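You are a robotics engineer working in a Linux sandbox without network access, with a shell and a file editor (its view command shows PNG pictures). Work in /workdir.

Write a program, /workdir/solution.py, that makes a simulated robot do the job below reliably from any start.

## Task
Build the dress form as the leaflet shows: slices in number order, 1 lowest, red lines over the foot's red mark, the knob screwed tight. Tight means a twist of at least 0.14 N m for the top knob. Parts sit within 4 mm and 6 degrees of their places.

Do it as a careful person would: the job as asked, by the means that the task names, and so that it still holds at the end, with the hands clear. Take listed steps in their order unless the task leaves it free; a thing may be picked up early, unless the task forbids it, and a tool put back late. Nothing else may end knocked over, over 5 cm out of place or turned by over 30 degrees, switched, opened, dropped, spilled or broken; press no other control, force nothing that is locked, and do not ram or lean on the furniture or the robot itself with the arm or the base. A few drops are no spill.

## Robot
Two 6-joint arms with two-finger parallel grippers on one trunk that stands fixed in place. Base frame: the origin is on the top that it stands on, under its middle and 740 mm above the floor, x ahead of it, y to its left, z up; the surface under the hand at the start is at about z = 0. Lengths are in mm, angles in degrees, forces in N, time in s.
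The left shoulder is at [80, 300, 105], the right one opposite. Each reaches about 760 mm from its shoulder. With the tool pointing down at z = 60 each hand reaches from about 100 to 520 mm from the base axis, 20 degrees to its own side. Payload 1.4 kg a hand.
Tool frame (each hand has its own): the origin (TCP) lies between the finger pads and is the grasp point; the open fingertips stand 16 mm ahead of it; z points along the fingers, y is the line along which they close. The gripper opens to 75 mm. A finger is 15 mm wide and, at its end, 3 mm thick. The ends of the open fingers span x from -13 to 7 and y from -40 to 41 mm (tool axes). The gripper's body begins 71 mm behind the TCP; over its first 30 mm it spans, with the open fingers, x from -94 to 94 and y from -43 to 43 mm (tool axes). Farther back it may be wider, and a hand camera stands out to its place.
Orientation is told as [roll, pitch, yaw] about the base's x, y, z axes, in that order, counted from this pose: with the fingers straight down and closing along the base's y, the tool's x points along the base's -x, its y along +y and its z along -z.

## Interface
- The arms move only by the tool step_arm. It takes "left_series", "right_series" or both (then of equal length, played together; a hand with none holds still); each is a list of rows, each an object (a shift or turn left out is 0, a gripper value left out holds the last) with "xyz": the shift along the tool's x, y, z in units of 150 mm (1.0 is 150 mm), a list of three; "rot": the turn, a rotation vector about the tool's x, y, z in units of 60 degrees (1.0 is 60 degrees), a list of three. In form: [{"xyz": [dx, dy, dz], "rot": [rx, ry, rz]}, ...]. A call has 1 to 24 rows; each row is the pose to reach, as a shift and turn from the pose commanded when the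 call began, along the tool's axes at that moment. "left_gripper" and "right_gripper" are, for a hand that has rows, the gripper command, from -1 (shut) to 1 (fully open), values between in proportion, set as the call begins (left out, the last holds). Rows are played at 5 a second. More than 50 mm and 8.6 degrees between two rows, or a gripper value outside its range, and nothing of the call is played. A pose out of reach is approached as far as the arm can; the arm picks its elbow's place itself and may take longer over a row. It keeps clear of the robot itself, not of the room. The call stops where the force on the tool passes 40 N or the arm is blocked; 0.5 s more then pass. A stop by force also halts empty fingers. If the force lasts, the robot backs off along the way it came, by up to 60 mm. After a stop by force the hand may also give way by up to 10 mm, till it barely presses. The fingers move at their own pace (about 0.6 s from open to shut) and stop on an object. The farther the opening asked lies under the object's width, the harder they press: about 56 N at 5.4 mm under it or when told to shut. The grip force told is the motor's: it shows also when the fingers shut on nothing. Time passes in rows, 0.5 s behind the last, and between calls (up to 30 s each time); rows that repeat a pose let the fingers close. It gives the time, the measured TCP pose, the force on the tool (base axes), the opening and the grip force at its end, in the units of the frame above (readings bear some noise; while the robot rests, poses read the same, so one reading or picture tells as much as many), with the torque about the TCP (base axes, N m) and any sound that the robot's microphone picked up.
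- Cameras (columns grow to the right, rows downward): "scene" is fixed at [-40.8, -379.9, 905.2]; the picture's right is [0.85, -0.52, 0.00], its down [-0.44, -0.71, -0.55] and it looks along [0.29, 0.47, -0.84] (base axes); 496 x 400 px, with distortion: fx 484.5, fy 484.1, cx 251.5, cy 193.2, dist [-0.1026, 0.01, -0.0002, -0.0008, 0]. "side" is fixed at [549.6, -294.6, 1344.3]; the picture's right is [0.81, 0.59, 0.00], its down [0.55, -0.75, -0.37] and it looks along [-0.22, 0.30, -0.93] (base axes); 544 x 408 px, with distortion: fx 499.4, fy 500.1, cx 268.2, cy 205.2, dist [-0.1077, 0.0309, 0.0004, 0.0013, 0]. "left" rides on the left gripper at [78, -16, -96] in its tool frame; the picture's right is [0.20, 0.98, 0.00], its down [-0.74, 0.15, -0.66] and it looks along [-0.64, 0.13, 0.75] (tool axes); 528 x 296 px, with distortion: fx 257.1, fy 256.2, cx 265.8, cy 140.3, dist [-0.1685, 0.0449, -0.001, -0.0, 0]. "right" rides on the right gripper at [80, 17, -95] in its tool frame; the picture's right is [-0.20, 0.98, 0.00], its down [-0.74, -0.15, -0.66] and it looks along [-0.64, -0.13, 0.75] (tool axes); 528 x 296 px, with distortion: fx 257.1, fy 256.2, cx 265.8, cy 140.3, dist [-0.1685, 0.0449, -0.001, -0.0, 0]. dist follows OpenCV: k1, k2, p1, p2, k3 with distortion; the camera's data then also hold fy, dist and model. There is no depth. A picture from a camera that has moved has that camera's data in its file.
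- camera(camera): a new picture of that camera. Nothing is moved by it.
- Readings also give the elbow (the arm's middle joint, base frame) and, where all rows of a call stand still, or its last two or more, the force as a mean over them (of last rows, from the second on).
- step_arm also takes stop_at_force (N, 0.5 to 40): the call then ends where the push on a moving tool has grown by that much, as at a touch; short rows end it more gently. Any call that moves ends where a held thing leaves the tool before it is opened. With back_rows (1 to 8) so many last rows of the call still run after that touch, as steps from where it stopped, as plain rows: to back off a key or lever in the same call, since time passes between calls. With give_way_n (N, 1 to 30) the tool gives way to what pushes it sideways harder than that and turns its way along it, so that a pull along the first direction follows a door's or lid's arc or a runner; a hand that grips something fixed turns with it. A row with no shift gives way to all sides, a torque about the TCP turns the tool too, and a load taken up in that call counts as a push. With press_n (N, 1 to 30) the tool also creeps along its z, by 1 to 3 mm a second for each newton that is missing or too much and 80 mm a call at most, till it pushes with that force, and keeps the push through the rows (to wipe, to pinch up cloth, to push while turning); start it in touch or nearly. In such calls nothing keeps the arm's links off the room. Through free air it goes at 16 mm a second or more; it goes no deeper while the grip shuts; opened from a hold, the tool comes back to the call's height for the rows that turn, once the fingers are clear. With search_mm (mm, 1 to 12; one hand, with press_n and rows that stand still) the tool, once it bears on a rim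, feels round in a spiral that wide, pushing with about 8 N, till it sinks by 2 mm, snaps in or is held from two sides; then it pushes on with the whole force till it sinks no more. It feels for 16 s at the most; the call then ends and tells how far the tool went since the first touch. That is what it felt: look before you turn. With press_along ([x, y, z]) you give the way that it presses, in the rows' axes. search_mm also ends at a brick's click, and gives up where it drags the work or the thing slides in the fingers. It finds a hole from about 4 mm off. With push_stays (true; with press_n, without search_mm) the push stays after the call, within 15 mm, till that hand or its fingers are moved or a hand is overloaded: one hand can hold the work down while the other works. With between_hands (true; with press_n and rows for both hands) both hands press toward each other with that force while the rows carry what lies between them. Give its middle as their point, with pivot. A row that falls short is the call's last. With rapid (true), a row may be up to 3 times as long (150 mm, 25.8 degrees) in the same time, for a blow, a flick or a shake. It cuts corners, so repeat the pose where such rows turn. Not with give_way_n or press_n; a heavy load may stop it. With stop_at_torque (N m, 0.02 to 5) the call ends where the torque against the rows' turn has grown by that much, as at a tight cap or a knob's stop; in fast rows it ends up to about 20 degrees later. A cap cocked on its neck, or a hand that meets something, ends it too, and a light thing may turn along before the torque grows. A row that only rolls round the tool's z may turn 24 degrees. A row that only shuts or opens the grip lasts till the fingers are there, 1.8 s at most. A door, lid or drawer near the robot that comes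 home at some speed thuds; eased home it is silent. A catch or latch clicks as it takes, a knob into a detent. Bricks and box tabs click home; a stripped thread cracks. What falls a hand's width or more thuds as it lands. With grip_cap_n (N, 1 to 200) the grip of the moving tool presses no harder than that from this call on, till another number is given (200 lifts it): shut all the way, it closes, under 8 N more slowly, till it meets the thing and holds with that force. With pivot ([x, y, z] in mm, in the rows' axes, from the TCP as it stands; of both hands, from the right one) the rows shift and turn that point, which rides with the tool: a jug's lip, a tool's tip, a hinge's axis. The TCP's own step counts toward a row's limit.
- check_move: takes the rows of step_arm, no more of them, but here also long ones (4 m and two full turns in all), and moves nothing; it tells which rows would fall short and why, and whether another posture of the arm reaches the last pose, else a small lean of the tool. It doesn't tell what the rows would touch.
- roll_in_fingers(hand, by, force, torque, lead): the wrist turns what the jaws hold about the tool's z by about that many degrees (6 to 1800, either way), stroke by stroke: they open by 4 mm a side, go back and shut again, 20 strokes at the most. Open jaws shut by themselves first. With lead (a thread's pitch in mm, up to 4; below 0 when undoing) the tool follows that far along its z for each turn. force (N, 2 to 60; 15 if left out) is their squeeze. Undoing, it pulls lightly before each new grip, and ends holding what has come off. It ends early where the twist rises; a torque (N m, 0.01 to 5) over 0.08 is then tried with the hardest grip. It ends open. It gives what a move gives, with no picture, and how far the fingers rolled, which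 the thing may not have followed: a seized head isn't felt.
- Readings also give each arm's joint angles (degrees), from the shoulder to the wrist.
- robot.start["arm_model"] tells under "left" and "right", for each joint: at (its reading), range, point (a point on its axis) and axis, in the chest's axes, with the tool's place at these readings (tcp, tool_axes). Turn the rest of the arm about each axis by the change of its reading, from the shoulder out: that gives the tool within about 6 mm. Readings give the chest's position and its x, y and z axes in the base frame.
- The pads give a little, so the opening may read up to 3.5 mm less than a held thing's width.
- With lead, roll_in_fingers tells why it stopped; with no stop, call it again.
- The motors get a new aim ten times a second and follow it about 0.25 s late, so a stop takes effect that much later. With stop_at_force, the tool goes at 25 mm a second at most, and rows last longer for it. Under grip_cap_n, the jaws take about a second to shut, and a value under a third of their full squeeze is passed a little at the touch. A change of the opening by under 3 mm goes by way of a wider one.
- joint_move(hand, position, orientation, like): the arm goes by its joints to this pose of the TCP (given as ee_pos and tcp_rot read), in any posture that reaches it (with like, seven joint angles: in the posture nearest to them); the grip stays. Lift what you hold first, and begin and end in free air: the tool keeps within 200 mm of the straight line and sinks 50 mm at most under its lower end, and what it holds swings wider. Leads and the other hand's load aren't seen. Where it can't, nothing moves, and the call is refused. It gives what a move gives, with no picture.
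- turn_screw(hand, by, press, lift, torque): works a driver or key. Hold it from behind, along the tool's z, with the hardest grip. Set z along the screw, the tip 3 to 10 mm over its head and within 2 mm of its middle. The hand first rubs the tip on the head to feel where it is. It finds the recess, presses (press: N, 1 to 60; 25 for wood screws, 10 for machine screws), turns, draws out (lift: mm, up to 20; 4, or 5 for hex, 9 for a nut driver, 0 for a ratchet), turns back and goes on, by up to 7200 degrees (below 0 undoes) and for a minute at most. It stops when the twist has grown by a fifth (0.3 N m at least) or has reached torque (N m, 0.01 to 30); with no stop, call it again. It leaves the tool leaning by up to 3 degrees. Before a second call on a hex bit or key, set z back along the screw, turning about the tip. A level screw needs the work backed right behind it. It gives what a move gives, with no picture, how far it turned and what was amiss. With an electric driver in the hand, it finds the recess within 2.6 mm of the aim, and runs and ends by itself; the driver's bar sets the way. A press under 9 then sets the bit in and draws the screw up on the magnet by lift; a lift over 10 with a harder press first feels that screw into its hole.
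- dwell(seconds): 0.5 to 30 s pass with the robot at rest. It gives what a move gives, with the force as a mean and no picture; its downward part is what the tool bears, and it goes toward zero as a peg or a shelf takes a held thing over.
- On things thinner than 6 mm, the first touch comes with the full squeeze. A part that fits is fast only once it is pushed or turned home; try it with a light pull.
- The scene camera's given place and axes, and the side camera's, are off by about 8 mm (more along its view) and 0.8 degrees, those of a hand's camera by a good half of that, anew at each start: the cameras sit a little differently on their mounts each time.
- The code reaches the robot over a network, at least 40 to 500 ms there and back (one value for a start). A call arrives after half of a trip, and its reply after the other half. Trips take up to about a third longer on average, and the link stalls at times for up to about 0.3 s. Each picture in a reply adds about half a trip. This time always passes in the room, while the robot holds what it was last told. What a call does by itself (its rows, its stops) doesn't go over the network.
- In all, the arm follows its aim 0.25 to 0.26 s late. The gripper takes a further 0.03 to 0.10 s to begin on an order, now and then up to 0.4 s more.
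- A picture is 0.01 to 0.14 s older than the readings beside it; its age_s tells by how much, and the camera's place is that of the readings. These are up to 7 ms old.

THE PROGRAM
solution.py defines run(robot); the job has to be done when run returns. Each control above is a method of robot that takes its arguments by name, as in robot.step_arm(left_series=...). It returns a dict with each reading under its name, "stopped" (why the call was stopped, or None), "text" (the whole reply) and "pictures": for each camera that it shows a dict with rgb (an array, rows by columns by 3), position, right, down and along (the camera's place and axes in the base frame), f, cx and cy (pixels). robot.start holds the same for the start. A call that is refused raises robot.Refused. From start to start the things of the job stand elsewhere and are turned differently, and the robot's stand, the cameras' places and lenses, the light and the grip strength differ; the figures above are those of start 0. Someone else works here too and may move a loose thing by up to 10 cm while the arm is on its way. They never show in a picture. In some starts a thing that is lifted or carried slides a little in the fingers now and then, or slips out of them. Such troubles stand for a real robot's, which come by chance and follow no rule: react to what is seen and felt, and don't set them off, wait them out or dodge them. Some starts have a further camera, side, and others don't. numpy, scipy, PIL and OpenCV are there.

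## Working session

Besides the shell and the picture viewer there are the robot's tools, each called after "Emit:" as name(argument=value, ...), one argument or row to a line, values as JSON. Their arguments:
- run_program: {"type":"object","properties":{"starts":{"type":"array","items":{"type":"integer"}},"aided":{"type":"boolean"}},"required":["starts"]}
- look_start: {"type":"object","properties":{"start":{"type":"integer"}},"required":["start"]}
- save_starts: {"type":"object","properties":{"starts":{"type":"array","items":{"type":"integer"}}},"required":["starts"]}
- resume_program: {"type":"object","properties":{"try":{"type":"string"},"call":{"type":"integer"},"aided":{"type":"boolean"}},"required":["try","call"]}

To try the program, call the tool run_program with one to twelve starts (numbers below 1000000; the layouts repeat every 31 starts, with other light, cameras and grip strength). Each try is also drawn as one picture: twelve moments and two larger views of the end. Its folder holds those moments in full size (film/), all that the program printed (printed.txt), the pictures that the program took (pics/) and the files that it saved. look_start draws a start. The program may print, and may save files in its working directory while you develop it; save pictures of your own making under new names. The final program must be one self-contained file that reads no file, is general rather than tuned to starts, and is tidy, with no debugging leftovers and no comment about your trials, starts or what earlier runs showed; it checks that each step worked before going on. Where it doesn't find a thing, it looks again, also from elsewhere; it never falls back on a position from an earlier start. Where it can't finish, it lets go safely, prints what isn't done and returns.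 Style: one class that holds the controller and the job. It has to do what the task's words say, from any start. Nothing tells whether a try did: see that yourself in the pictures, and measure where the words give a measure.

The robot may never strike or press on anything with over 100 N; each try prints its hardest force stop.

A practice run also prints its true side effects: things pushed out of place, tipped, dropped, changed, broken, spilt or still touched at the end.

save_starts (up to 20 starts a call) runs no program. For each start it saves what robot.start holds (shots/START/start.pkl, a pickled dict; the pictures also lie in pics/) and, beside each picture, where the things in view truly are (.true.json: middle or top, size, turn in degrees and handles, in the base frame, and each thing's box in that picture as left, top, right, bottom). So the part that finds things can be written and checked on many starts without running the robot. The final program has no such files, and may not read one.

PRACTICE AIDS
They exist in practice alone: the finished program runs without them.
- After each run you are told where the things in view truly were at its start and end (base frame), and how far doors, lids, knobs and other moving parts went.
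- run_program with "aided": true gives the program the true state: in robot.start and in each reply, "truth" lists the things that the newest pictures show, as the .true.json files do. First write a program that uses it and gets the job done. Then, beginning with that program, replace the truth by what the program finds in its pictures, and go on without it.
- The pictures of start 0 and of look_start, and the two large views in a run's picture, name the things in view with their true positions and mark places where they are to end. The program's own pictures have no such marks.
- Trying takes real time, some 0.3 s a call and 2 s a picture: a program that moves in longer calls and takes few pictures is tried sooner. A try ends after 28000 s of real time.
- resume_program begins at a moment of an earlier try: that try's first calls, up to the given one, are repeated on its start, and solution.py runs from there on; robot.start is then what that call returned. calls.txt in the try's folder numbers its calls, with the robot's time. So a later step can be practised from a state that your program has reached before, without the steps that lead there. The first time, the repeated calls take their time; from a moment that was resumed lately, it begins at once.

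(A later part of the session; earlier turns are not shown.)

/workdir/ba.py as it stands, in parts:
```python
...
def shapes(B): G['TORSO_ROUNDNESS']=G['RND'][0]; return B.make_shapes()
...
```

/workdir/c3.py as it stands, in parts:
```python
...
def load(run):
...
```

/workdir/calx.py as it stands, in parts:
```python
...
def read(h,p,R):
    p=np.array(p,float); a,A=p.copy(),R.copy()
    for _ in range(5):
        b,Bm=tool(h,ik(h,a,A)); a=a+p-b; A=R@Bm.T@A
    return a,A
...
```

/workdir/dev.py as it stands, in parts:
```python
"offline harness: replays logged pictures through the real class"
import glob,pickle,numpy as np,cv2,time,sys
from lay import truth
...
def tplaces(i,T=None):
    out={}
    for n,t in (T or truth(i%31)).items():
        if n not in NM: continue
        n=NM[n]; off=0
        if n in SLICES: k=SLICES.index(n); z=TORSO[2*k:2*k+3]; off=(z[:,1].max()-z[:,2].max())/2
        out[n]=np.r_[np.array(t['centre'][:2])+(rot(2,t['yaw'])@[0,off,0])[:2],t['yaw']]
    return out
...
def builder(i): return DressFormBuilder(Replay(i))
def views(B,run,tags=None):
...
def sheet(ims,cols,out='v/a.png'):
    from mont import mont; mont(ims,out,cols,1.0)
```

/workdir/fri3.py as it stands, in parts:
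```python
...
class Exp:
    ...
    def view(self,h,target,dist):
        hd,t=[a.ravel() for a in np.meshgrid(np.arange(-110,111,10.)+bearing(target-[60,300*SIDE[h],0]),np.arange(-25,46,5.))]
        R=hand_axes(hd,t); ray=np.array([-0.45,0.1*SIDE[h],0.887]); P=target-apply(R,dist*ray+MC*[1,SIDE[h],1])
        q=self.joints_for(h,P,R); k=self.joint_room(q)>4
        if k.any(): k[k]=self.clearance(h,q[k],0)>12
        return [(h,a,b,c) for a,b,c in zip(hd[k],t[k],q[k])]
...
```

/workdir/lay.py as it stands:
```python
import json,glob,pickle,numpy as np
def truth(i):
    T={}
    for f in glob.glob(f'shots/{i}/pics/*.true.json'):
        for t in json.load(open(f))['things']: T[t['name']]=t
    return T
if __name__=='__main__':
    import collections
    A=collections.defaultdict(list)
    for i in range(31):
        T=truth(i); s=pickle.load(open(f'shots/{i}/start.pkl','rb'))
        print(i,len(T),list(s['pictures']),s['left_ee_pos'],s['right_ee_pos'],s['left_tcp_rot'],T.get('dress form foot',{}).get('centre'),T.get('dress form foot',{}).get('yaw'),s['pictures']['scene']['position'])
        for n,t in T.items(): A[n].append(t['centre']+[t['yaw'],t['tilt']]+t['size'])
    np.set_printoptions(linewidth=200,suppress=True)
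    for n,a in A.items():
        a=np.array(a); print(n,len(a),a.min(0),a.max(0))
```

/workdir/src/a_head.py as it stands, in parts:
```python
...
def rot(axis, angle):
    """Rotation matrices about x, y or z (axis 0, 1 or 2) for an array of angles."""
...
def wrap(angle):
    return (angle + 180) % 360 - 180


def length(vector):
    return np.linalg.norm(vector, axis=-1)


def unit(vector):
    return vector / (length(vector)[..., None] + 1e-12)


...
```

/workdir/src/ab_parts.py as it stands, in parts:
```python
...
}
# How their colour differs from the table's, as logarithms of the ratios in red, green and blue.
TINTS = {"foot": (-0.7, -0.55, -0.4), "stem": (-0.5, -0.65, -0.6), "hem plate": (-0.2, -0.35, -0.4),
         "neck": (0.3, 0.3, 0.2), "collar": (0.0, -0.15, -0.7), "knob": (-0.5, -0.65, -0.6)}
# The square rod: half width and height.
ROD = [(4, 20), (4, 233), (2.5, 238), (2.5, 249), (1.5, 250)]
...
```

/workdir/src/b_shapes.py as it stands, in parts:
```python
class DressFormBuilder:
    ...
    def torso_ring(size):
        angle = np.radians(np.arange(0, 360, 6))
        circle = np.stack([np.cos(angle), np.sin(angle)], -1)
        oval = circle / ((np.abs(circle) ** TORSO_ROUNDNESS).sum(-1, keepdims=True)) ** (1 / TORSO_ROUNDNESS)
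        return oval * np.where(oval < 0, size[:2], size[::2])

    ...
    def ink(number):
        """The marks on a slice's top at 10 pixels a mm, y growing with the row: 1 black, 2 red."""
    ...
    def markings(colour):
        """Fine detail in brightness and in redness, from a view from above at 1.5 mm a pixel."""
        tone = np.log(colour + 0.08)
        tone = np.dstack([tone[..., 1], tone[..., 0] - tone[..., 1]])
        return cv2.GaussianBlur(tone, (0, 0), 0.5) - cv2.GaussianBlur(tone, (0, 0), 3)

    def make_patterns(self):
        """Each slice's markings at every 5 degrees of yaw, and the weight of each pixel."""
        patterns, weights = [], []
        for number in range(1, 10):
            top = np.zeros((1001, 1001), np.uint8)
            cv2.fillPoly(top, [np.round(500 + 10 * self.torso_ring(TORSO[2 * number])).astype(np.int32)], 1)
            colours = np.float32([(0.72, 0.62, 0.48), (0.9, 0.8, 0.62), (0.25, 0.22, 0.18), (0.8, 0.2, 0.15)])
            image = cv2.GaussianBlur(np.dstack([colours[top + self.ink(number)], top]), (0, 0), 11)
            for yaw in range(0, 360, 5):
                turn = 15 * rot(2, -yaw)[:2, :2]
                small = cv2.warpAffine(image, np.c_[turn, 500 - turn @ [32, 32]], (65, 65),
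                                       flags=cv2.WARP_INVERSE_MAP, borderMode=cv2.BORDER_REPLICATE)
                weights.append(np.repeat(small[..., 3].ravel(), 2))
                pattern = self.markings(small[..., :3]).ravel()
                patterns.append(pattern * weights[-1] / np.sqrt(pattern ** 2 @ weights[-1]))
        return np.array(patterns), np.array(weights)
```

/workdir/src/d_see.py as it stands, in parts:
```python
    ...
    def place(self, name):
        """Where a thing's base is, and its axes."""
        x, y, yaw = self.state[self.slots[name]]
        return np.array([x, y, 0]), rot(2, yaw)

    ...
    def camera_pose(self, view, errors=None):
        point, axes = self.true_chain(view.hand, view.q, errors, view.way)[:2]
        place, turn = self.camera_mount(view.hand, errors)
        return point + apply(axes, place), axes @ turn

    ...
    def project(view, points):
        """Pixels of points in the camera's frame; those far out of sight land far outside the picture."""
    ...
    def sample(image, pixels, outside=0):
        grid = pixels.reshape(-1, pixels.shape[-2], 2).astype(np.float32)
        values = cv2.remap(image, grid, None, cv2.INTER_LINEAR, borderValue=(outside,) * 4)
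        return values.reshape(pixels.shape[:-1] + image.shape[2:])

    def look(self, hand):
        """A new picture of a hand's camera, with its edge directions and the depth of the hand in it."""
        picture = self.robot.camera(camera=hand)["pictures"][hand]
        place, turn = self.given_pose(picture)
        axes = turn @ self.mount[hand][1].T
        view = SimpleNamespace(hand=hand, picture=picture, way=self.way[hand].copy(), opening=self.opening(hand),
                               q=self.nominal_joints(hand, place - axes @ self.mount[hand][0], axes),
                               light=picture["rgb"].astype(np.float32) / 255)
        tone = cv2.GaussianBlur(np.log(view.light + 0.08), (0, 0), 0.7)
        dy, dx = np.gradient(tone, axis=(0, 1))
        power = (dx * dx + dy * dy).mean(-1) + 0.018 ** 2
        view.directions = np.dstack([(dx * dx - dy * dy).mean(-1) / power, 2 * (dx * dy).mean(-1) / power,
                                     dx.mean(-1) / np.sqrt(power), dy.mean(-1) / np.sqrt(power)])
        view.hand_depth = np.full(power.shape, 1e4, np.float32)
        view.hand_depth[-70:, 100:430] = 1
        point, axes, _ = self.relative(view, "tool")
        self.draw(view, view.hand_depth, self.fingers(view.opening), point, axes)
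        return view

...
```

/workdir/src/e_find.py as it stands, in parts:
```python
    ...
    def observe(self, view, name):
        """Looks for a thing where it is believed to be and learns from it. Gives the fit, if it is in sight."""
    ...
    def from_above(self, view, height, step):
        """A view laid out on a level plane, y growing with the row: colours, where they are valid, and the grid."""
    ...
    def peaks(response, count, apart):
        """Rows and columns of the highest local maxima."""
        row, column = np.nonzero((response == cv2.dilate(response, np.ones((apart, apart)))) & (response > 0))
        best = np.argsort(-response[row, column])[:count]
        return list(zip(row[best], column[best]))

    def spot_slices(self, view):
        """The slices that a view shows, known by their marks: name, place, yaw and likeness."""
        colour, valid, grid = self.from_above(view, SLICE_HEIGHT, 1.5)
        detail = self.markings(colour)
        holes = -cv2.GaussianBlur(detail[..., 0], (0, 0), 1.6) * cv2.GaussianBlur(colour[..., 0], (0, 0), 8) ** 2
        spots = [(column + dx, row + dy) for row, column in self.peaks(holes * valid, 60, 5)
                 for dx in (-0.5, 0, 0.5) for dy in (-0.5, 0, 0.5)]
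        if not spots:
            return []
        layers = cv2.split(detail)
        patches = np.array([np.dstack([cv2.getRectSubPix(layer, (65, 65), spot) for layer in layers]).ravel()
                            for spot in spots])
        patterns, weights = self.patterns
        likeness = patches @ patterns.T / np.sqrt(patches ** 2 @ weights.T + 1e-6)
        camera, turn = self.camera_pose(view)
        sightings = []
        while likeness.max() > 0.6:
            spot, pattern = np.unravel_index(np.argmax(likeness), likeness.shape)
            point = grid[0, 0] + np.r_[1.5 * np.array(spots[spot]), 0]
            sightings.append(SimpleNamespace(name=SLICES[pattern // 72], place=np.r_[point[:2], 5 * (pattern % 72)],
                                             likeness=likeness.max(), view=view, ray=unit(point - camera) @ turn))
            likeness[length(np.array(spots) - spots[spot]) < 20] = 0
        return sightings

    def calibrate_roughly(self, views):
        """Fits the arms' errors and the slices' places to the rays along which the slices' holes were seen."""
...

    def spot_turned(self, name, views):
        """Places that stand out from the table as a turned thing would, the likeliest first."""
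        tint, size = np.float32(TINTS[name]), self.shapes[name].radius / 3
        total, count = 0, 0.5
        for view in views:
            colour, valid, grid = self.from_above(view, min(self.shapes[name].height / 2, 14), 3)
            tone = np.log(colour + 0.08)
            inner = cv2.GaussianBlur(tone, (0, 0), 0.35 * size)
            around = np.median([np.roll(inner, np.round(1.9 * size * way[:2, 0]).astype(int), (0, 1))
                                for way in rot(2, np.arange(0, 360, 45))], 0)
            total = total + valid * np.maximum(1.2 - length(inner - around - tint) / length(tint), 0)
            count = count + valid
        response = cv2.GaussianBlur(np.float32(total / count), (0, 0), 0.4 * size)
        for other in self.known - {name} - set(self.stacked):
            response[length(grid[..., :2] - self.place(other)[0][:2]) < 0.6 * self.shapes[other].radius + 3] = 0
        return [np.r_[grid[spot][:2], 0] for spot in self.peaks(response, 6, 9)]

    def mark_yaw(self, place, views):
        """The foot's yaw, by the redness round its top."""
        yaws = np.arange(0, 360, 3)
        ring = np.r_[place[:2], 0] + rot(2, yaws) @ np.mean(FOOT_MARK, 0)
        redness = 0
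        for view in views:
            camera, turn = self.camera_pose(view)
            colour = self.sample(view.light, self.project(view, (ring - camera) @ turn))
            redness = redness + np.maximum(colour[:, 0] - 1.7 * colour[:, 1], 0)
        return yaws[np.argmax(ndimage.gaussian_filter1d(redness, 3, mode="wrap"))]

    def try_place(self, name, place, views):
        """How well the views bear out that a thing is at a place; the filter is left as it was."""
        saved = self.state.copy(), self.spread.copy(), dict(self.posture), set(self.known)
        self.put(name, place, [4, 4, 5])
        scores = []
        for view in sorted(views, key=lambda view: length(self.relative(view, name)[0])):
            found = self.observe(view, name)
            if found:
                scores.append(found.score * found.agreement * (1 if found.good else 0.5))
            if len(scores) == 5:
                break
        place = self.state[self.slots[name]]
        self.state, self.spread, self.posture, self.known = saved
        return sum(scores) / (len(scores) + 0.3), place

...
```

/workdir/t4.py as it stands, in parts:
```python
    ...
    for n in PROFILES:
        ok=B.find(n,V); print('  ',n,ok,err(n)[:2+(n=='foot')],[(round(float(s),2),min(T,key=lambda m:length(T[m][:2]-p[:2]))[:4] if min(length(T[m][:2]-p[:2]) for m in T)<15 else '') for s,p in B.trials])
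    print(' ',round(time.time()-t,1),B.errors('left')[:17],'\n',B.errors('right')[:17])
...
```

```bash
cd /workdir && sed -i 's/for dx in (-0.5, 0, 0.5) for dy in (-0.5, 0, 0.5)\]/for dx in (-0.5, 0.0, 0.5) for dy in (-0.5, 0.0, 0.5)]/' src/e_find.py && sed -i 's/^import glob,pickle/import os; os.environ["OMP_NUM_THREADS"]=os.environ["OPENBLAS_NUM_THREADS"]="1"\nimport glob,pickle/; s/^exec(.*$/open("v\/cur.py","w").write("".join(open(p).read() for p in sorted(glob.glob("src\/*.py")))); exec(compile(open("v\/cur.py").read(),"v\/cur.py","exec")); cv2.setNumThreads(1)/' dev.py; (python3 t4.py runs/010_start0 > v/o1.txt 2>&1 & sleep 1; python3 t4.py runs/011_start5 > v/o2.txt 2>&1; wait); cat v/o1.txt v/o2.txt
```

```text
runs/010_start0 13.1 sightings [ 4  6  8  4  8  6  9  6 65] [0.61 0.73 0.85] bad [('7', 0.74, '2', 0), ('9', 0.65, 'm', 11), ('9', 0.65, 'm', 11), ('9', 0.64, '9', 164), ('9', 0.62, '9', 163), ('9', 0.65, 'm', 18), ('9', 0.61, 'r', 106), ('9', 0.67, '7', 503), ('9', 0.66, '7', 521), ('9', 0.64, 'r', 144), ('9', 0.63, 'r', 75), ('9', 0.63, '7', 577), ('9', 0.62, '7', 199), ('9', 0.62, '7', 141), ('9', 0.62, 'r', 144), ('9', 0.62, 'r', 77), ('9', 0.6, '7', 202), ('9', 0.6, '7', 263), ('9', 0.63, 'r', 213), ('9', 0.66, 'r', 212), ('9', 0.64, 'r', 144), ('9', 0.64, 'r', 76), ('9', 0.62, 'r', 80), ('9', 0.61, '7', 261), ('9', 0.61, 'r', 214), ('9', 0.6, '7', 470), ('9', 0.66, 'r', 75), ('9', 0.65, 'r', 143), ('9', 0.64, '9', 294), ('9', 0.63, '7', 197), ('9', 0.62, 'r', 81), ('9', 0.62, 'r', 210), ('9', 0.62, '7', 139), ('9', 0.61, '7', 259), ('9', 0.6, '9', 162), ('9', 0.63, '9', 156), ('9', 0.62, '7', 139), ('9', 0.62, 'r', 74), ('9', 0.61, '7', 258), ('9', 0.6, 'e', 1), ('9', 0.64, '9', 92), ('9', 0.61, '9', 164), ('9', 0.61, 'r', 164), ('9', 0.6, 'r', 73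), ('9', 0.62, '9', 295), ('9', 0.61, 'k', 1), ('9', 0.7, '1', 0), ('9', 0.63, 'm', 4), ('9', 0.61, '9', 253), ('9', 0.62, 'm', 5), ('9', 0.65, 'e', 534), ('9', 0.64, 'm', 12), ('9', 0.61, 'm', 3), ('9', 0.64, '9', 279), ('9', 0.63, 'm', 3), ('9', 0.61, 'e', 150), ('9', 0.65, '9', 274), ('9', 0.6, 'm', 5)]
 rough [-0.25  0.54  0.56] [0.77 0.93 1.07]
Traceback (most recent call last):
  File "/workdir/t4.py", line 12, in <module>
    f=B.observe_fingers(v) if v in V[:2]+V[12:14] else None
                              ^^^^^^^^^^^^^^^^^^^
ValueError: The truth value of an array with more than one element is ambiguous. Use a.any() or a.all()
runs/011_start5 17.4 sightings [ 9  2  5  4  8  6  8  7 75] [0.61 0.65 0.86] bad [('9', 0.64, 'm', 21), ('9', 0.68, 'm', 17), ('9', 0.65, '7', 98), ('9', 0.63, 'r', 234), ('9', 0.66, '7', 99), ('9', 0.63, 'b', 161), ('9', 0.62, 'b', 97), ('9', 0.61, 'b', 226), ('9', 0.6, 'r', 366), ('9', 0.66, 'r', 415), ('9', 0.64, '7', 164), ('9', 0.63, 'r', 312), ('9', 0.62, '7', 99), ('9', 0.62, 'r', 339), ('9', 0.62, 'r', 444), ('9', 0.62, '1', 255), ('9', 0.61, 'b', 161), ('9', 0.61, 'r', 529), ('9', 0.61, 'k', 2), ('9', 0.64, '7', 229), ('9', 0.64, 'b', 227), ('9', 0.62, '7', 164), ('9', 0.61, '7', 100), ('9', 0.61, 'b', 161), ('9', 0.61, 'b', 229), ('9', 0.6, 'b', 164), ('4', 0.64, 'b', 523), ('9', 0.71, 'r', 371), ('9', 0.67, 'r', 448), ('9', 0.65, 'r', 421), ('9', 0.63, '7', 229), ('9', 0.61, 'r', 589), ('9', 0.6, 'r', 394), ('9', 0.65, 'r', 316), ('9', 0.64, 'r', 369), ('9', 0.64, 'r', 343), ('9', 0.62, '7', 228), ('9', 0.61, 'b', 226), ('9', 0.64, '7', 161), ('9', 0.64, 'b', 95), ('9', 0.64, '7', 226), ('9', 0.64, 'b', 158), ('9', 0.62, 'b', 224), ('9', 0.61, '7', 118), ('9', 0.63, '7', 96), ('9', 0.62, 'b', 160), ('9', 0.61, 'b', 97), ('9',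 0.63, '7', 96), ('9', 0.63, '7', 160), ('9', 0.65, '6', 138), ('9', 0.61, '7', 95), ('9', 0.61, '7', 159), ('9', 0.68, '6', 0), ('9', 0.65, '6', 240), ('9', 0.61, '7', 94), ('9', 0.61, '7', 223), ('9', 0.61, '7', 157), ('9', 0.61, '6', 124), ('9', 0.71, '5', 2), ('9', 0.65, 'm', 7), ('9', 0.63, 'm', 269), ('9', 0.63, '2', 120), ('9', 0.62, 'b', 91), ('9', 0.61, 'm', 272), ('9', 0.63, 'm', 10), ('9', 0.63, 'm', 6), ('9', 0.65, 'm', 7), ('9', 0.64, '6', 135)]
 rough [-0.34  1.74 -0.44] [1.66 1.45 1.07]
Traceback (most recent call last):
  File "/workdir/t4.py", line 12, in <module>
    f=B.observe_fingers(v) if v in V[:2]+V[12:14] else None
                              ^^^^^^^^^^^^^^^^^^^
ValueError: The truth value of an array with more than one element is ambiguous. Use a.any() or a.all()
```

```bash
cd /workdir && cat > t5.py <<'E'
from dev import *
# cache colour patches round candidate holes, labelled by truth
out=[]
for run in ['runs/010_start0']+['runs/011_start%d'%i for i in(4,5,8,13,23)]:
    i=int(run.split('start')[1]); B=builder(i); T=tplaces(i); V=views(B,run,('survey',))
    for v in V:
        B.state[:]=0
        col,valid,grid=B.from_above(v,17,1.5); d=B.markings(col)
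        holes=-cv2.GaussianBlur(d[...,0],(0,0),1.6)*cv2.GaussianBlur(col[...,0],(0,0),8)**2
        v.c=[(r,c,grid[r,c],cv2.getRectSubPix(col,(85,85),(float(c),float(r))),k) for k,(r,c) in enumerate(B.peaks(holes*valid,60,5))]
        C,R=B.camera_pose(v); v.rays=[unit(c[2]-C)@R for c in v.c]
    B.calibrate_roughly(V); off=np.median([B.state[B.slots[n]][:2]-T[n][:2] for n in SLICES],0)
    for v in V:
        C,R=B.camera_pose(v)
        for c,ray in zip(v.c,v.rays):
            d=R@ray; p=C+d*(17-C[2])/d[2]; ds=[length(p[:2]-off-T[n][:2]) for n in SLICES]; k=np.argmin(ds)
            out.append((k if ds[k]<6 else -1,c[3].astype(np.float16),c[4],T[SLICES[k]][2])) if ds[k]<6 or c[4]<30 else 0
    print(run,off,flush=True)
pickle.dump(out,open('v/patches.pkl','wb'))
E
python3 t5.py; cat > t6.py <<'E'
from dev import *
D=pickle.load(open('v/patches.pkl','rb')); lab=np.array([d[0] for d in D]); print(np.bincount(lab+1),np.percentile([d[2] for d in D if d[0]>=0],[50,90,97,100]))
B=builder(0)
def test(blur=11,s1=0.5,s2=3,margin=0,clip=9,red=1,mix=None,side=0.8,hole=0.25):
    def mk(c):
        t=np.log(c+0.08); t=np.dstack([t[...,1],red*(t[...,0]-t[...,1])]); return clip*np.tanh((cv2.GaussianBlur(t,(0,0),s1)-cv2.GaussianBlur(t,(0,0),s2))/clip)
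    P=[];W=[]
    for k in range(1,10):
        top=np.zeros((1001,1001),np.uint8); big=top.copy()
        cv2.fillPoly(top,[np.round(500+10*B.torso_ring(TORSO[2*k])).astype(np.int32)],1)
        cv2.fillPoly(big,[np.round(500+10*B.torso_ring(np.maximum(TORSO[2*k],[34,19,19])+margin)).astype(np.int32)],1)
        cols=np.float32([np.array((0.9,0.78,0.6))*side,(0.9,0.8,0.62),np.array((1,.88,.72))*hole,(0.8,0.2,0.15)])
        im=cv2.GaussianBlur(np.dstack([cols[top+B.ink(k)],big]),(0,0),blur)
        for yaw in range(0,360,5):
            t=15*rot(2,-yaw)[:2,:2]; s=cv2.warpAffine(im,np.c_[t,500-t@[32,32]],(65,65),flags=cv2.WARP_INVERSE_MAP,borderMode=cv2.BORDER_REPLICATE)
            W.append(s[...,3].ravel()); P.append(mk(s[...,:3]).reshape(-1,2))
    P=np.array(P);W=np.array(W); L=[]
    X=np.array([mk(d[1].astype(np.float32))[10:75,10:75].reshape(-1,2) for d in D])
    num=[X[...,c]@(P[...,c]*W).T for c in(0,1)]; pp=[(P[...,c]**2*W).sum(1) for c in(0,1)]; xx=[X[...,c]**2@W.T+1e-6 for c in(0,1)]
    L=sum(num)/np.sqrt(sum(pp)*sum(xx)) if mix is None else sum(m*n/np.sqrt(p*x) for m,n,p,x in zip((1-mix,mix),num,pp,xx))
    best=L.max(1); idn=L.argmax(1)//72; t=lab>=0; ok=t&(idn==lab); thr=np.sort(best[~t])[-8]
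    yw=wrap(L.argmax(1)%72*5-np.array([d[3] for d in D]))
    return 'thr %.2f right>thr %d/%d wrong>thr %d yawbad %d 9s %d'%(thr,(ok&(best>thr)).sum(),t.sum(),(t&~ok&(best>thr)).sum(),(ok&(best>thr)&(abs(yw)>15)).sum(),(ok&(best>thr)&(lab==8)).sum()),np.percentile(best[ok],[10,50,90])
for kw in [{},dict(mix=.4),dict(mix=.4,margin=3),dict(mix=.4,clip=.2),dict(mix=.4,clip=.2,margin=3),dict(mix=.4,clip=.2,margin=3,s2=5),dict(mix=.3,clip=.1,margin=3),dict(mix=.4,clip=.2,margin=3,s1=.9),dict(mix=.4,clip=.2,margin=6,side=.65),dict(clip=.2,margin=3,red=2),dict(mix=.4,clip=.2,margin=-2)]: print(kw,*test(**kw),flush=True)
E
python3 t6.py
```

```text
runs/010_start0 [-0.36  0.54]
runs/011_start4 [1.93 1.42]
runs/011_start5 [0.29 1.87]
runs/011_start8 [-0.62 -1.03]
runs/011_start13 [-1.56  3.41]
runs/011_start23 [-1.77 -0.52]
[3982   43   24   33   25   46   40   53   36   42] [ 2.  5.  9. 54.]
{} thr 0.61 right>thr 280/342 wrong>thr 33 yawbad 0 9s 39 [0.68 0.78 0.83]
{'mix': 0.4} thr 0.58 right>thr 270/342 wrong>thr 42 yawbad 0 9s 33 [0.64 0.72 0.79]
{'mix': 0.4, 'margin': 3} thr 0.56 right>thr 266/342 wrong>thr 43 yawbad 0 9s 31 [0.59 0.68 0.76]
{'mix': 0.4, 'clip': 0.2} thr 0.54 right>thr 281/342 wrong>thr 33 yawbad 0 9s 36 [0.61 0.72 0.79]
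{'mix': 0.4, 'clip': 0.2, 'margin': 3} thr 0.50 right>thr 275/342 wrong>thr 38 yawbad 0 9s 34 [0.55 0.68 0.76]
{'mix': 0.4, 'clip': 0.2, 'margin': 3, 's2': 5} thr 0.51 right>thr 260/342 wrong>thr 55 yawbad 0 9s 33 [0.58 0.72 0.79]
{'mix': 0.3, 'clip': 0.1, 'margin': 3} thr 0.45 right>thr 286/342 wrong>thr 33 yawbad 0 9s 37 [0.57 0.71 0.79]
{'mix': 0.4, 'clip': 0.2, 'margin': 3, 's1': 0.9} thr 0.55 right>thr 268/342 wrong>thr 45 yawbad 0 9s 34 [0.6  0.71 0.78]
{'mix': 0.4, 'clip': 0.2, 'margin': 6, 'side': 0.65} thr 0.43 right>thr 284/342 wrong>thr 36 yawbad 0 9s 35 [0.53 0.69 0.79]
{'clip': 0.2, 'margin': 3, 'red': 2} thr 0.47 right>thr 291/342 wrong>thr 31 yawbad 0 9s 39 [0.58 0.71 0.8 ]
{'mix': 0.4, 'clip': 0.2, 'margin': -2} thr 0.54 right>thr 289/342 wrong>thr 28 yawbad 0 9s 38 [0.62 0.74 0.8 ]
```

```bash
cd /workdir && sed -i '$d' t6.py && cat >> t6.py <<'E'
for kw in [dict(clip=.1,red=2),dict(clip=.1,red=1),dict(clip=.2,red=2),dict(clip=.1,red=2,s2=2),dict(clip=.1,red=2,s2=2,margin=-2),dict(clip=.1,red=2,s2=2,margin=3),dict(clip=.1,red=2,s2=2,margin=3,side=.65),dict(clip=.05,red=2,s2=2,margin=0,blur=13),dict(clip=.1,red=2,s2=1.5,margin=0,hole=.35)]: print(kw,*test(**kw),flush=True)
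E
python3 t6.py
```

```text
[3982   43   24   33   25   46   40   53   36   42] [ 2.  5.  9. 54.]
{'clip': 0.1, 'red': 2} thr 0.50 right>thr 291/342 wrong>thr 34 yawbad 0 9s 38 [0.6  0.76 0.84]
{'clip': 0.1, 'red': 1} thr 0.52 right>thr 294/342 wrong>thr 31 yawbad 0 9s 39 [0.61 0.8  0.86]
{'clip': 0.2, 'red': 2} thr 0.51 right>thr 295/342 wrong>thr 28 yawbad 0 9s 39 [0.62 0.75 0.82]
{'clip': 0.1, 'red': 2, 's2': 2} thr 0.46 right>thr 302/342 wrong>thr 22 yawbad 0 9s 39 [0.57 0.71 0.8 ]
{'clip': 0.1, 'red': 2, 's2': 2, 'margin': -2} thr 0.48 right>thr 303/342 wrong>thr 19 yawbad 0 9s 39 [0.58 0.73 0.81]
{'clip': 0.1, 'red': 2, 's2': 2, 'margin': 3} thr 0.42 right>thr 298/342 wrong>thr 28 yawbad 0 9s 39 [0.53 0.68 0.77]
{'clip': 0.1, 'red': 2, 's2': 2, 'margin': 3, 'side': 0.65} thr 0.39 right>thr 297/342 wrong>thr 34 yawbad 0 9s 40 [0.54 0.71 0.82]
{'clip': 0.05, 'red': 2, 's2': 2, 'margin': 0, 'blur': 13} thr 0.47 right>thr 297/342 wrong>thr 28 yawbad 0 9s 39 [0.56 0.73 0.82]
{'clip': 0.1, 'red': 2, 's2': 1.5, 'margin': 0, 'hole': 0.35} thr 0.46 right>thr 295/342 wrong>thr 22 yawbad 0 9s 38 [0.52 0.67 0.77]
```

```bash
cd /workdir && python3 - <<'E'
s=open('src/b_shapes.py').read()
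s=s.replace('''        tone = np.dstack([tone[..., 1], tone[..., 0] - tone[..., 1]])
        return cv2.GaussianBlur(tone, (0, 0), 0.5) - cv2.GaussianBlur(tone, (0, 0), 3)''','''        tone = np.dstack([tone[..., 1], 1.5 * (tone[..., 0] - tone[..., 1])])
        return np.tanh(8 * (cv2.GaussianBlur(tone, (0, 0), 0.5) - cv2.GaussianBlur(tone, (0, 0), 2)))''')
s=s.replace('''            top = np.zeros((1001, 1001), np.uint8)
            cv2.fillPoly(top, [np.round(500 + 10 * self.torso_ring(TORSO[2 * number])).astype(np.int32)], 1)
''','''            top, counted = (cv2.fillPoly(np.zeros((1001, 1001), np.uint8),
                                         [np.int32(500.5 + 10 * self.torso_ring(size))], 1)
                            for size in (TORSO[2 * number], np.maximum(TORSO[2 * number], [34, 19, 19]) - 2))
''').replace("self.ink(number)], top])","self.ink(number)], counted])")
open('src/b_shapes.py','w').write(s)
s=open('src/e_find.py').read()
s=s.replace('''        holes = -cv2.GaussianBlur(detail[..., 0], (0, 0), 1.6) * cv2.GaussianBlur(colour[..., 0], (0, 0), 8) ** 2
''','''        inner, outer = (cv2.GaussianBlur(colour[..., 0], (0, 0), size) for size in (1.7, 4))
        holes = (outer - inner) * outer
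''').replace("self.peaks(holes * valid, 60, 5)","self.peaks(holes * valid, 25, 5)").replace("likeness.max() > 0.6:","likeness.max() > 0.53:")
open('src/e_find.py','w').write(s)
E
sed -i 's/if v in V\[:2\]+V\[12:14\]/if any(v is w for w in V[:2]+V[12:14])/; s/,.bad.,bad)/,"bad",len(bad),bad[:4])/' t4.py; (python3 t4.py runs/010_start0 > v/o1.txt 2>&1 & sleep 1; python3 t4.py runs/011_start5 > v/o2.txt 2>&1; wait); cat v/o1.txt v/o2.txt
```

```text
runs/010_start0 9.2 sightings [5 7 8 4 8 6 8 6 8] [0.73 0.79 0.84] bad 0 []
 rough [-0.34  0.62  0.56] [0.79 0.85 1.07]
 fits 64 [0.7  0.73 0.73 0.98] [0.46 0.55] [0.54 0.62] [0.69 1.   1.39]
 fine [-2.04  0.6  -0.05] [0.67 0.74 0.31] 17.7
   foot True [0.63 0.65 0.27] [(0.09, ''), (0.55, 'foot'), (0.02, ''), (0.03, ''), (0.01, ''), (0.02, 'hem ')]
   stem False [-259. -219.] [(0.04, ''), (0.09, 'knob'), (0.09, ''), (0.05, ''), (0.06, 'hem '), (0.05, '')]
   hem plate True [-0.65  1.82] [(0.5, 'hem '), (0.5, 'hem '), (0.04, 'knob'), (0.02, ''), (0.06, ''), (0.04, '')]
   neck False [-258.  -24.] [(0.05, ''), (0.16, ''), (0.06, ''), (0.14, ''), (0.03, ''), (0.04, '')]
   collar False [-229.  201.] [(0.05, ''), (0.06, ''), (0.03, ''), (0.08, ''), (0.03, ''), (0.02, '')]
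   knob True [-0.26  0.2 ] [(0.82, 'knob'), (0.15, ''), (0.03, ''), (0.05, ''), (0.06, ''), (0.11, '')]
  36.9 [-0.34 -0.01  0.03 -2.3  -1.1  -0.97  6.86  1.9  -4.89  0.5  -0.05 -0.49 -8.18  1.75  0.1   0.12 -0.87] 
 [ 0.24  0.51  0.27  1.55  0.77 -2.96 -1.43 -1.21 -9.25  0.29 -0.11  0.3   9.22  1.96 -0.52 -0.14 -1.15]
runs/011_start5 10.8 sightings [9 2 5 3 9 7 9 7 7] [0.65 0.79 0.86] bad 1 [('7', 0.55, '2', 3)]
 rough [-0.36  1.74 -0.44] [1.6  1.46 1.07]
 fits 60 [0.71 0.76 0.8  1.  ] [0.48 0.57] [0.59 0.64] [0.72 1.23 1.85]
 fine [-1.07  2.23 -0.48] [1.4  1.41 0.61] 17.8
   foot True [-2.79 -0.86 -0.75] [(0.1, ''), (0.56, 'foot'), (0.02, ''), (0.02, ''), (0.02, ''), (0.03, '')]
   stem True [-1.13 -0.19] [(0.09, 'knob'), (0.48, 'stem'), (0.04, ''), (0.03, ''), (0.07, ''), (0.12, '')]
   hem plate True [-1.73 -0.07] [(0.07, ''), (0.42, 'hem '), (0.03, 'knob'), (0.06, ''), (0.04, 'coll'), (0.02, '')]
   neck False [-312. -120.] [(0.08, ''), (0.12, ''), (0.05, ''), (0.04, ''), (0.04, ''), (0.1, '')]
   collar True [-1.76 -3.13] [(0.52, 'coll'), (0.11, ''), (0.02, ''), (0.02, ''), (0.13, ''), (0.03, '')]
   knob True [-2.5 -2.7] [(0.84, 'knob'), (0.06, ''), (0.11, ''), (0.08, ''), (0.09, ''), (0.16, '')]
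  33.2 [-0.74  0.11  0.    1.77 -3.14  0.97 -1.96 -6.2  -1.1   0.36 -0.36 -0.16  6.28  3.86 -0.43  0.26 -0.64] 
 [-0.42  0.49  0.39  1.08 -0.43 -0.74  3.6  -1.76  1.06 -0.29  0.2   0.2   5.75 -1.19  0.05 -0.19 -0.92]
```

```bash
cd /workdir && cat > t7.py <<'E'
from dev import *
import warnings; warnings.simplefilter('ignore')
ims=[]
for run in ['runs/010_start0','runs/011_start5']:
    i=int(run.split('start')[1]); B=builder(i); T=tplaces(i); V=views(B,run,('survey',)); B.state,B.spread,B.known=pickle.load(open(f'v/st{i}.pkl','rb'))
    A=[]
    for v in V:
        c,ok,g=B.from_above(v,10,2); c[~ok]=np.nan; A.append(c)
    M=np.nan_to_num(np.nanmedian(A,0)); ims.append((M[::-1,:,::-1]*255).astype(np.uint8))
    for n in PROFILES:
        r=B.shapes[n].radius; out=[]
        for v in V:
            C,R=B.camera_pose(v); P=np.r_[T[n][:2],min(B.shapes[n].height/2,14)]+rot(2,np.arange(0,360,20))[:,:,0]*np.array([.6,1.9])[:,None,None]*r
            px=B.project(v,(P-C)@R)
            if B.sample(v.hand_depth,px).min()>1e3 and length(P[0,0]-C)<2.6*C[2]: t=np.median(np.log(B.sample(v.light,px)+.08),1); out.append(t[0]-t[1])
        print(n,len(out),np.median(out,0),np.std(out,0))
sheet(ims,2)
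E
python3 t7.py
```

```text
foot 4 [-0.46 -0.38 -0.24] [0.11 0.1  0.09]
stem 7 [-0.18 -0.19 -0.12] [0.36 0.45 0.52]
hem plate 4 [-0.19 -0.39 -0.53] [0.04 0.04 0.05]
neck 6 [0.29 0.31 0.26] [0.13 0.14 0.16]
collar 7 [ 0.26  0.22 -0.31] [0.17 0.24 0.49]
knob 6 [-0.45 -0.67 -0.77] [0.07 0.09 0.12]
foot 0 nan nan
stem 6 [-0.45 -0.62 -0.71] [0.18 0.23 0.29]
hem plate 3 [-0.13 -0.24 -0.29] [0.02 0.04 0.09]
neck 7 [0.18 0.2  0.16] [0.13 0.13 0.15]
collar 11 [-0.09 -0.2  -0.69] [0.09 0.1  0.09]
knob 9 [-0.42 -0.6  -0.67] [0.06 0.08 0.12]
```

View /workdir/v/a.png

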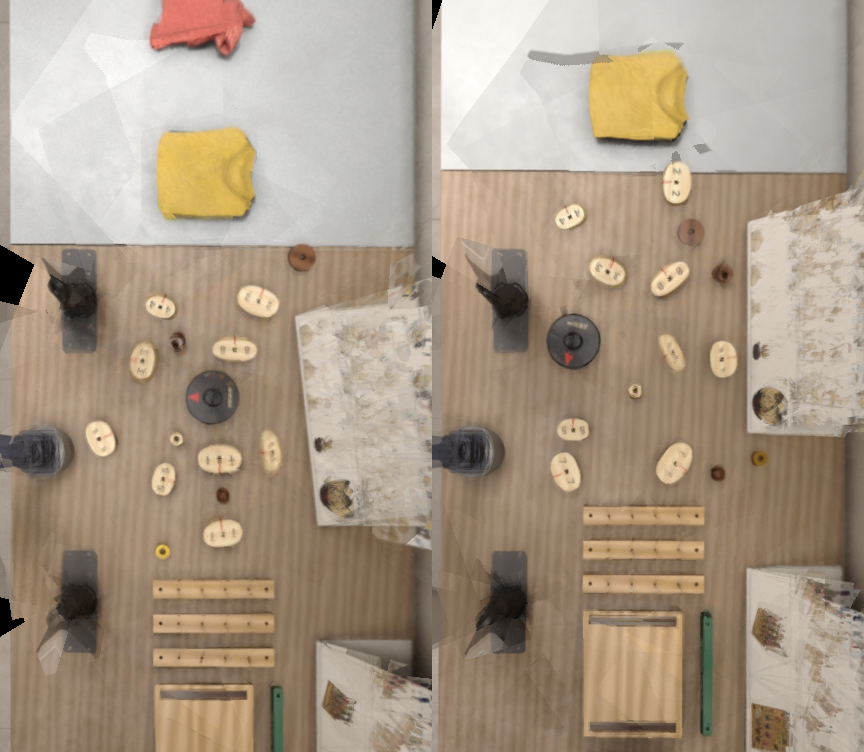

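```bash
cd /workdir && python3 - <<'E'
s=open('src/ab_parts.py').read()
a=s.index("# How their colour"); b=s.index("# The square rod"); s=s[:a]+s[b:]
open('src/ab_parts.py','w').write(s)
s=open('src/e_find.py').read()
a=s.index("    def spot_turned"); b=s.index("    def mark_yaw")
s=s[:a]+'''    def overhead(self, views):
        """The median of the views, laid out just above the table at 3 mm a pixel; also where that is valid."""
        colours, valid, grids = map(np.array, zip(*(self.from_above(view, 10, 3) for view in views)))
        middle = np.maximum(valid.sum(0) - 1, 0) // 2
        ranked = np.sort(colours + 9 * (~valid & valid.any(0))[..., None], 0)
        return np.float32(np.take_along_axis(ranked, middle[None, ..., None], 0)[0]), valid.any(0), grids[0]

    def spot_turned(self, name, views):
        """Places where a disc of the thing's size differs from what lies round it on nearly all sides."""
        colour, valid, grid = self.overhead(views)
        tone, size = np.log(colour + 0.08), self.shapes[name].radius / 3
        reach = np.hypot(*np.mgrid[-20:21, -20:21])
        ring = np.float32((reach > 0.45 * size) & (reach < 0.9 * size))
        inner, soft = cv2.filter2D(tone, -1, ring / ring.sum()), cv2.GaussianBlur(tone, (0, 0), 1)
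        differences = [length(inner - np.roll(soft, np.round((1.2 * size + 3) * way[:2, 0]).astype(int), (0, 1)))
                       for way in rot(2, np.arange(0, 360, 30))]
        response = cv2.GaussianBlur(np.sort(differences, 0)[1], (0, 0), 0.4 * size) * valid
        for other in self.known - set(self.stacked):
            response[length(grid[..., :2] - self.place(other)[0][:2]) < 0.7 * self.shapes[other].radius + 5] = 0
        return [np.r_[grid[spot][:2], 0] for spot in self.peaks(response, 10, 9)]

'''+s[b:]
s=s.replace('''            if len(scores) == 5:
                break''','''            if len(scores) == 5 or (len(scores) == 3 and max(scores) < 0.15):
                break''')
open('src/e_find.py','w').write(s)
s=open('src/d_see.py').read()
s=s.replace("view.hand_depth[-70:, 100:430] = 1","view.hand_depth[-62:, 85:450] = 1")
open('src/d_see.py','w').write(s)
E
sed -i "s/for s,p in B.trials\])/for s,p in B.trials if s>0.18],np.argmax([s for s,p in B.trials]))/; s/print(' ',round(time.time()-t,1),B.errors.*/print(' ',round(time.time()-t,1))/" t4.py; (python3 t4.py runs/010_start0 runs/011_start4 runs/011_start8 > v/o1.txt 2>&1 & sleep 1; python3 t4.py runs/011_start5 runs/011_start13 runs/011_start23 > v/o2.txt 2>&1; wait); cat v/o1.txt v/o2.txt
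```

```text
runs/010_start0 9.9 sightings [5 6 9 4 8 6 9 6 8] [0.73 0.79 0.84] bad 1 [('7', 0.69, '2', 0)]
 rough [-0.2   0.6   0.56] [0.86 0.88 1.07]
 fits 65 [0.7  0.74 0.72 0.98] [0.46 0.55] [0.54 0.62] [0.68 1.01 1.36]
 fine [-1.96  0.62 -0.05] [0.67 0.74 0.3 ] 17.8
   foot True [-0.52 -0.38  0.29] [(0.56, 'foot')] 7
   stem True [-0.82  0.18] [(0.45, 'stem')] 2
   hem plate True [ 0.68 -0.3 ] [(0.5, 'hem ')] 1
   neck True [  90.2  -114.23] [(0.39, 'knob')] 0
   collar False [-229.  201.] [] 4
   knob False [-349.   89.] [(0.18, ''), (0.18, '')] 6
  29.6
runs/011_start4 9.5 sightings [4 1 3 2 9 7 8 3 4] [0.73 0.8  0.85] bad 0 []
 rough [ 1.62  1.34 -0.56] [2.01 1.09 1.5 ]
 fits 42 [0.76 0.77 0.73 1.  ] [0.6  0.66] [0.61 0.71] [0.66 1.27 1.72]
 fine [ 1.49  2.97 -0.42] [1.51 1.13 0.37] 17.5
   foot True [ 3.23  3.78 -1.19] [(0.53, 'foot')] 9
   stem True [ -190.91 -1191.84] [(0.53, ''), (0.43, 'stem'), (0.51, ''), (0.45, '')] 1
   hem plate True [2.87 1.48] [(0.2, ''), (0.49, 'hem ')] 9
   neck True [   23.17 -1014.87] [(0.36, 'knob'), (0.59, ''), (0.53, ''), (0.2, 'stem'), (0.56, '')] 3
   collar True [-138.95 -944.43] [(0.33, 'knob'), (0.31, 'stem'), (0.47, ''), (0.47, '')] 7
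   knob True [1.13 1.71] [(0.84, 'knob'), (0.33, 'stem'), (0.58, ''), (0.3, '')] 0
  29.6
runs/011_start8 9.7 sightings [7 3 4 4 7 8 9 8 7] [0.65 0.78 0.85] bad 0 []
 rough [-1.29 -0.18 -0.33] [0.56 0.52 1.25]
 fits 60 [0.71 0.75 0.8  1.  ] [0.5  0.57] [0.64 0.66] [0.74 1.32 1.62]
 fine [-1.79  0.04  0.22] [0.76 1.05 0.36] 15.6
   foot True [-1.3  -0.13  0.57] [(0.57, 'foot')] 6
   stem True [-1.58  0.14] [(0.38, 'stem')] 5
   hem plate True [-2.22 -1.2 ] [(0.51, 'hem ')] 3
   neck True [174.03 147.01] [(0.36, 'knob'), (0.53, 'coll')] 3
   collar True [ -24.55 -135.55] [(0.27, 'knob')] 0
   knob False [-377.    7.] [(0.19, ''), (0.18, '')] 7
  26.1
runs/011_start5 10.4 sightings [9 2 5 3 9 7 9 7 7] [0.66 0.8  0.86] bad 1 [('7', 0.55, '2', 3)]
 rough [-0.36  1.74 -0.44] [1.6  1.46 1.07]
 fits 60 [0.71 0.76 0.81 1.  ] [0.48 0.57] [0.59 0.64] [0.74 1.23 1.85]
 fine [-1.09  2.24 -0.48] [1.39 1.41 0.61] 17.5
   foot True [ 0.81  0.59 -1.02] [(0.56, 'foot')] 6
   stem True [2.85 0.31] [(0.48, 'stem')] 0
   hem plate False [-423. -439.] [] 8
   neck True [ 165.54 -164.43] [(0.39, 'knob'), (0.37, 'coll')] 0
   collar True [ 0.87 -3.12] [(0.52, 'coll')] 1
   knob False [-477.   42.] [(0.21, ''), (0.18, '')] 3
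  29.4
runs/011_start13 11.1 sightings [ 6  1  3  3  5  4 10  2  4] [0.61 0.77 0.82] bad 0 []
 rough [-1.9   3.37 -0.11] [0.81 1.03 1.29]
 fits 42 [0.69 0.77 0.92 1.  ] [0.54 0.58] [0.64 0.69] [0.86 1.46 1.94]
 fine [-1.76  2.86 -0.17] [0.92 1.01 0.23] 17.8
   foot False [-305. -450.   90.] [] 5
   stem True [  -16.97 -1271.01] [(0.41, 'stem'), (0.43, ''), (0.53, ''), (0.51, '')] 6
   hem plate False [-398. -691.] [] 7
   neck True [ -36.66 -826.52] [(0.34, 'knob'), (0.19, ''), (0.6, ''), (0.52, '')] 5
   collar True [ -90.94 -948.51] [(0.28, 'stem'), (0.31, 'knob'), (0.37, ''), (0.5, '')] 5
   knob True [-0.15  5.23] [(0.18, 'stem'), (0.76, 'knob'), (0.21, ''), (0.49, ''), (0.55, ''), (0.26, '')] 3
  30.3
runs/011_start23 9.7 sightings [ 7  7 10  9  7  6  8  7 10] [0.71 0.82 0.85] bad 0 []
 rough [-2.2  -0.38 -0.11] [0.69 0.94 1.73]
 fits 72 [0.78 0.77 0.73 1.  ] [0.65 0.71] [0.65 0.67] [0.68 1.09 1.49]
 fine [-2.85 -0.37 -0.01] [0.71 1.16 0.28] 15.4
   foot True [-4.47 -1.34  0.42] [(0.54, 'foot')] 7
   stem True [-4.54 -1.41] [(0.54, 'stem')] 1
   hem plate False [-171. -330.] [(0.21, '')] 0
   neck True [139.88 -44.8 ] [(0.41, 'knob'), (0.39, 'coll')] 0
   collar True [-3.99 -2.44] [(0.57, 'coll')] 6
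   knob True [  17.86 -361.81] [(0.26, '')] 7
  26.2
```

```bash
cd /workdir && python3 - <<'E'
s=open('src/e_find.py').read()
s=s.replace('''    def try_place(''','''    def tint(self, view, name, found):
        """How a fitted thing's colour differs from the table's round it."""
        shape = self.shapes[name]
        faces = found.point + shape.faces.mean(1) @ found.axes.T
        facing = (shape.normals @ found.axes.T * faces).sum(-1) < -0.2 * length(faces)
        ring = found.point + (1.3 * shape.radius + 15) * rot(2, np.arange(0, 360, 10))[:, 0] @ found.axes.T
        own, table = (np.nanmedian(self.sample(view.light, self.project(view, points), np.nan), 0)
                      for points in (faces[facing], ring))
        return np.log((own + 0.08) / (table + 0.08))

    def try_place(''')
open('src/e_find.py','w').write(s)
E
cat > t7.py <<'E'
from dev import *
far=[]
for i in range(31):
    T=tplaces(i); far.append(max(min(length(T[n][:2]-T[s][:2]) for s in SLICES if s in T) for n in PROFILES if n in T))
print(np.sort(far).round())
A={}
for run in ['runs/010_start0']+['runs/011_start%d'%i for i in(4,5,8,13,23)]:
    i=int(run.split('start')[1]); B=builder(i); T=tplaces(i); V=views(B,run,('survey',)); B.state,B.spread,B.known=pickle.load(open(f'v/st{i}.pkl','rb'))
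    off=np.median([B.state[B.slots[n]]-T[n] for n in SLICES],0)*[1,1,0]
    for n in PROFILES:
        B.put(n,T[n]+off,[3,3,3]); out=[]
        for v in V:
            f=B.observe(v,n)
            if f: out.append(np.r_[B.tint(v,n,f),f.score*f.agreement,f.good])
        A.setdefault(n,[]).append(np.r_[np.median(out,0),len(out),np.std(out,0)[:3]])
for n in A: print(n); print(np.array(A[n]))
E
python3 t7.py
```

```text
[114. 118. 119. 120. 122. 123. 125. 126. 126. 130. 132. 133. 134. 136. 141. 143. 143. 149. 149. 151. 151. 152. 153. 155. 156. 161. 173. 173. 173. 184. 205.]
foot
[[-0.65 -0.56 -0.42  0.6   1.    7.    0.1   0.1   0.08]
 [-0.44 -0.36 -0.23  0.58  1.    5.    0.09  0.09  0.1 ]
 [-0.62 -0.54 -0.42  0.61  1.    8.    0.13  0.13  0.11]
 [-0.56 -0.46 -0.34  0.58  1.    8.    0.13  0.13  0.11]
 [-0.42 -0.33 -0.22  0.52  1.    4.    0.09  0.08  0.06]
 [-0.68 -0.6  -0.44  0.65  1.    9.    0.12  0.12  0.11]]
stem
[[-0.14 -0.14 -0.08  0.43  1.    9.    0.25  0.31  0.37]
 [-0.41 -0.56 -0.63  0.46  1.    3.    0.01  0.02  0.02]
 [-0.4  -0.54 -0.61  0.51  1.    6.    0.11  0.12  0.14]
 [-0.29 -0.34 -0.32  0.48  1.    3.    0.19  0.24  0.27]
 [-0.27 -0.32 -0.31  0.47  1.    2.    0.05  0.06  0.06]
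 [-0.43 -0.62 -0.7   0.56  1.    7.    0.13  0.16  0.19]]
hem plate
[[-0.29 -0.43 -0.54  0.55  1.    6.    0.02  0.05  0.07]
 [-0.25 -0.38 -0.46  0.55  1.    3.    0.01  0.02  0.06]
 [-0.21 -0.29 -0.33  0.54  1.    3.    0.04  0.05  0.09]
 [-0.27 -0.41 -0.5   0.57  1.    4.    0.01  0.03  0.04]
 [-0.24 -0.33 -0.36  0.47  1.    4.    0.02  0.04  0.07]
 [-0.16 -0.2  -0.17  0.46  1.    4.    0.08  0.12  0.15]]
neck
[[-0.01 -0.02 -0.11  0.7   1.    8.    0.28  0.26  0.24]
 [ 0.2   0.26  0.22  0.84  1.    2.    0.06  0.01  0.  ]
 [-0.12 -0.14 -0.23  0.75  1.    7.    0.14  0.16  0.18]
 [-0.08 -0.11 -0.13  0.69  1.    8.    0.2   0.21  0.22]
 [-0.08 -0.09 -0.18  0.68  1.    8.    0.19  0.2   0.23]
 [-0.07 -0.09 -0.22  0.78  1.    8.    0.19  0.23  0.24]]
collar
[[ 0.19  0.15 -0.37  0.65  1.   10.    0.22  0.28  0.49]
 [ 0.04 -0.01 -0.54  0.69  1.    7.    0.15  0.17  0.18]
 [-0.14 -0.26 -0.72  0.65  1.   11.    0.07  0.07  0.12]
 [-0.04 -0.11 -0.61  0.65  1.    8.    0.22  0.26  0.35]
 [ 0.23  0.21 -0.17  0.7   1.    7.    0.21  0.28  0.41]
 [-0.06 -0.1  -0.52  0.72  1.    8.    0.21  0.24  0.33]]
knob
[[-0.39 -0.58 -0.67  0.86  1.    6.    0.03  0.06  0.08]
 [-0.37 -0.57 -0.68  0.88  1.    9.    0.03  0.06  0.09]
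 [-0.39 -0.57 -0.66  0.87  1.   10.    0.04  0.05  0.07]
 [-0.37 -0.55 -0.65  0.85  1.    8.    0.03  0.04  0.05]
 [-0.36 -0.5  -0.6   0.8   1.    5.    0.03  0.05  0.08]
 [-0.41 -0.62 -0.71  0.88  1.    7.    0.04  0.06  0.1 ]]
```

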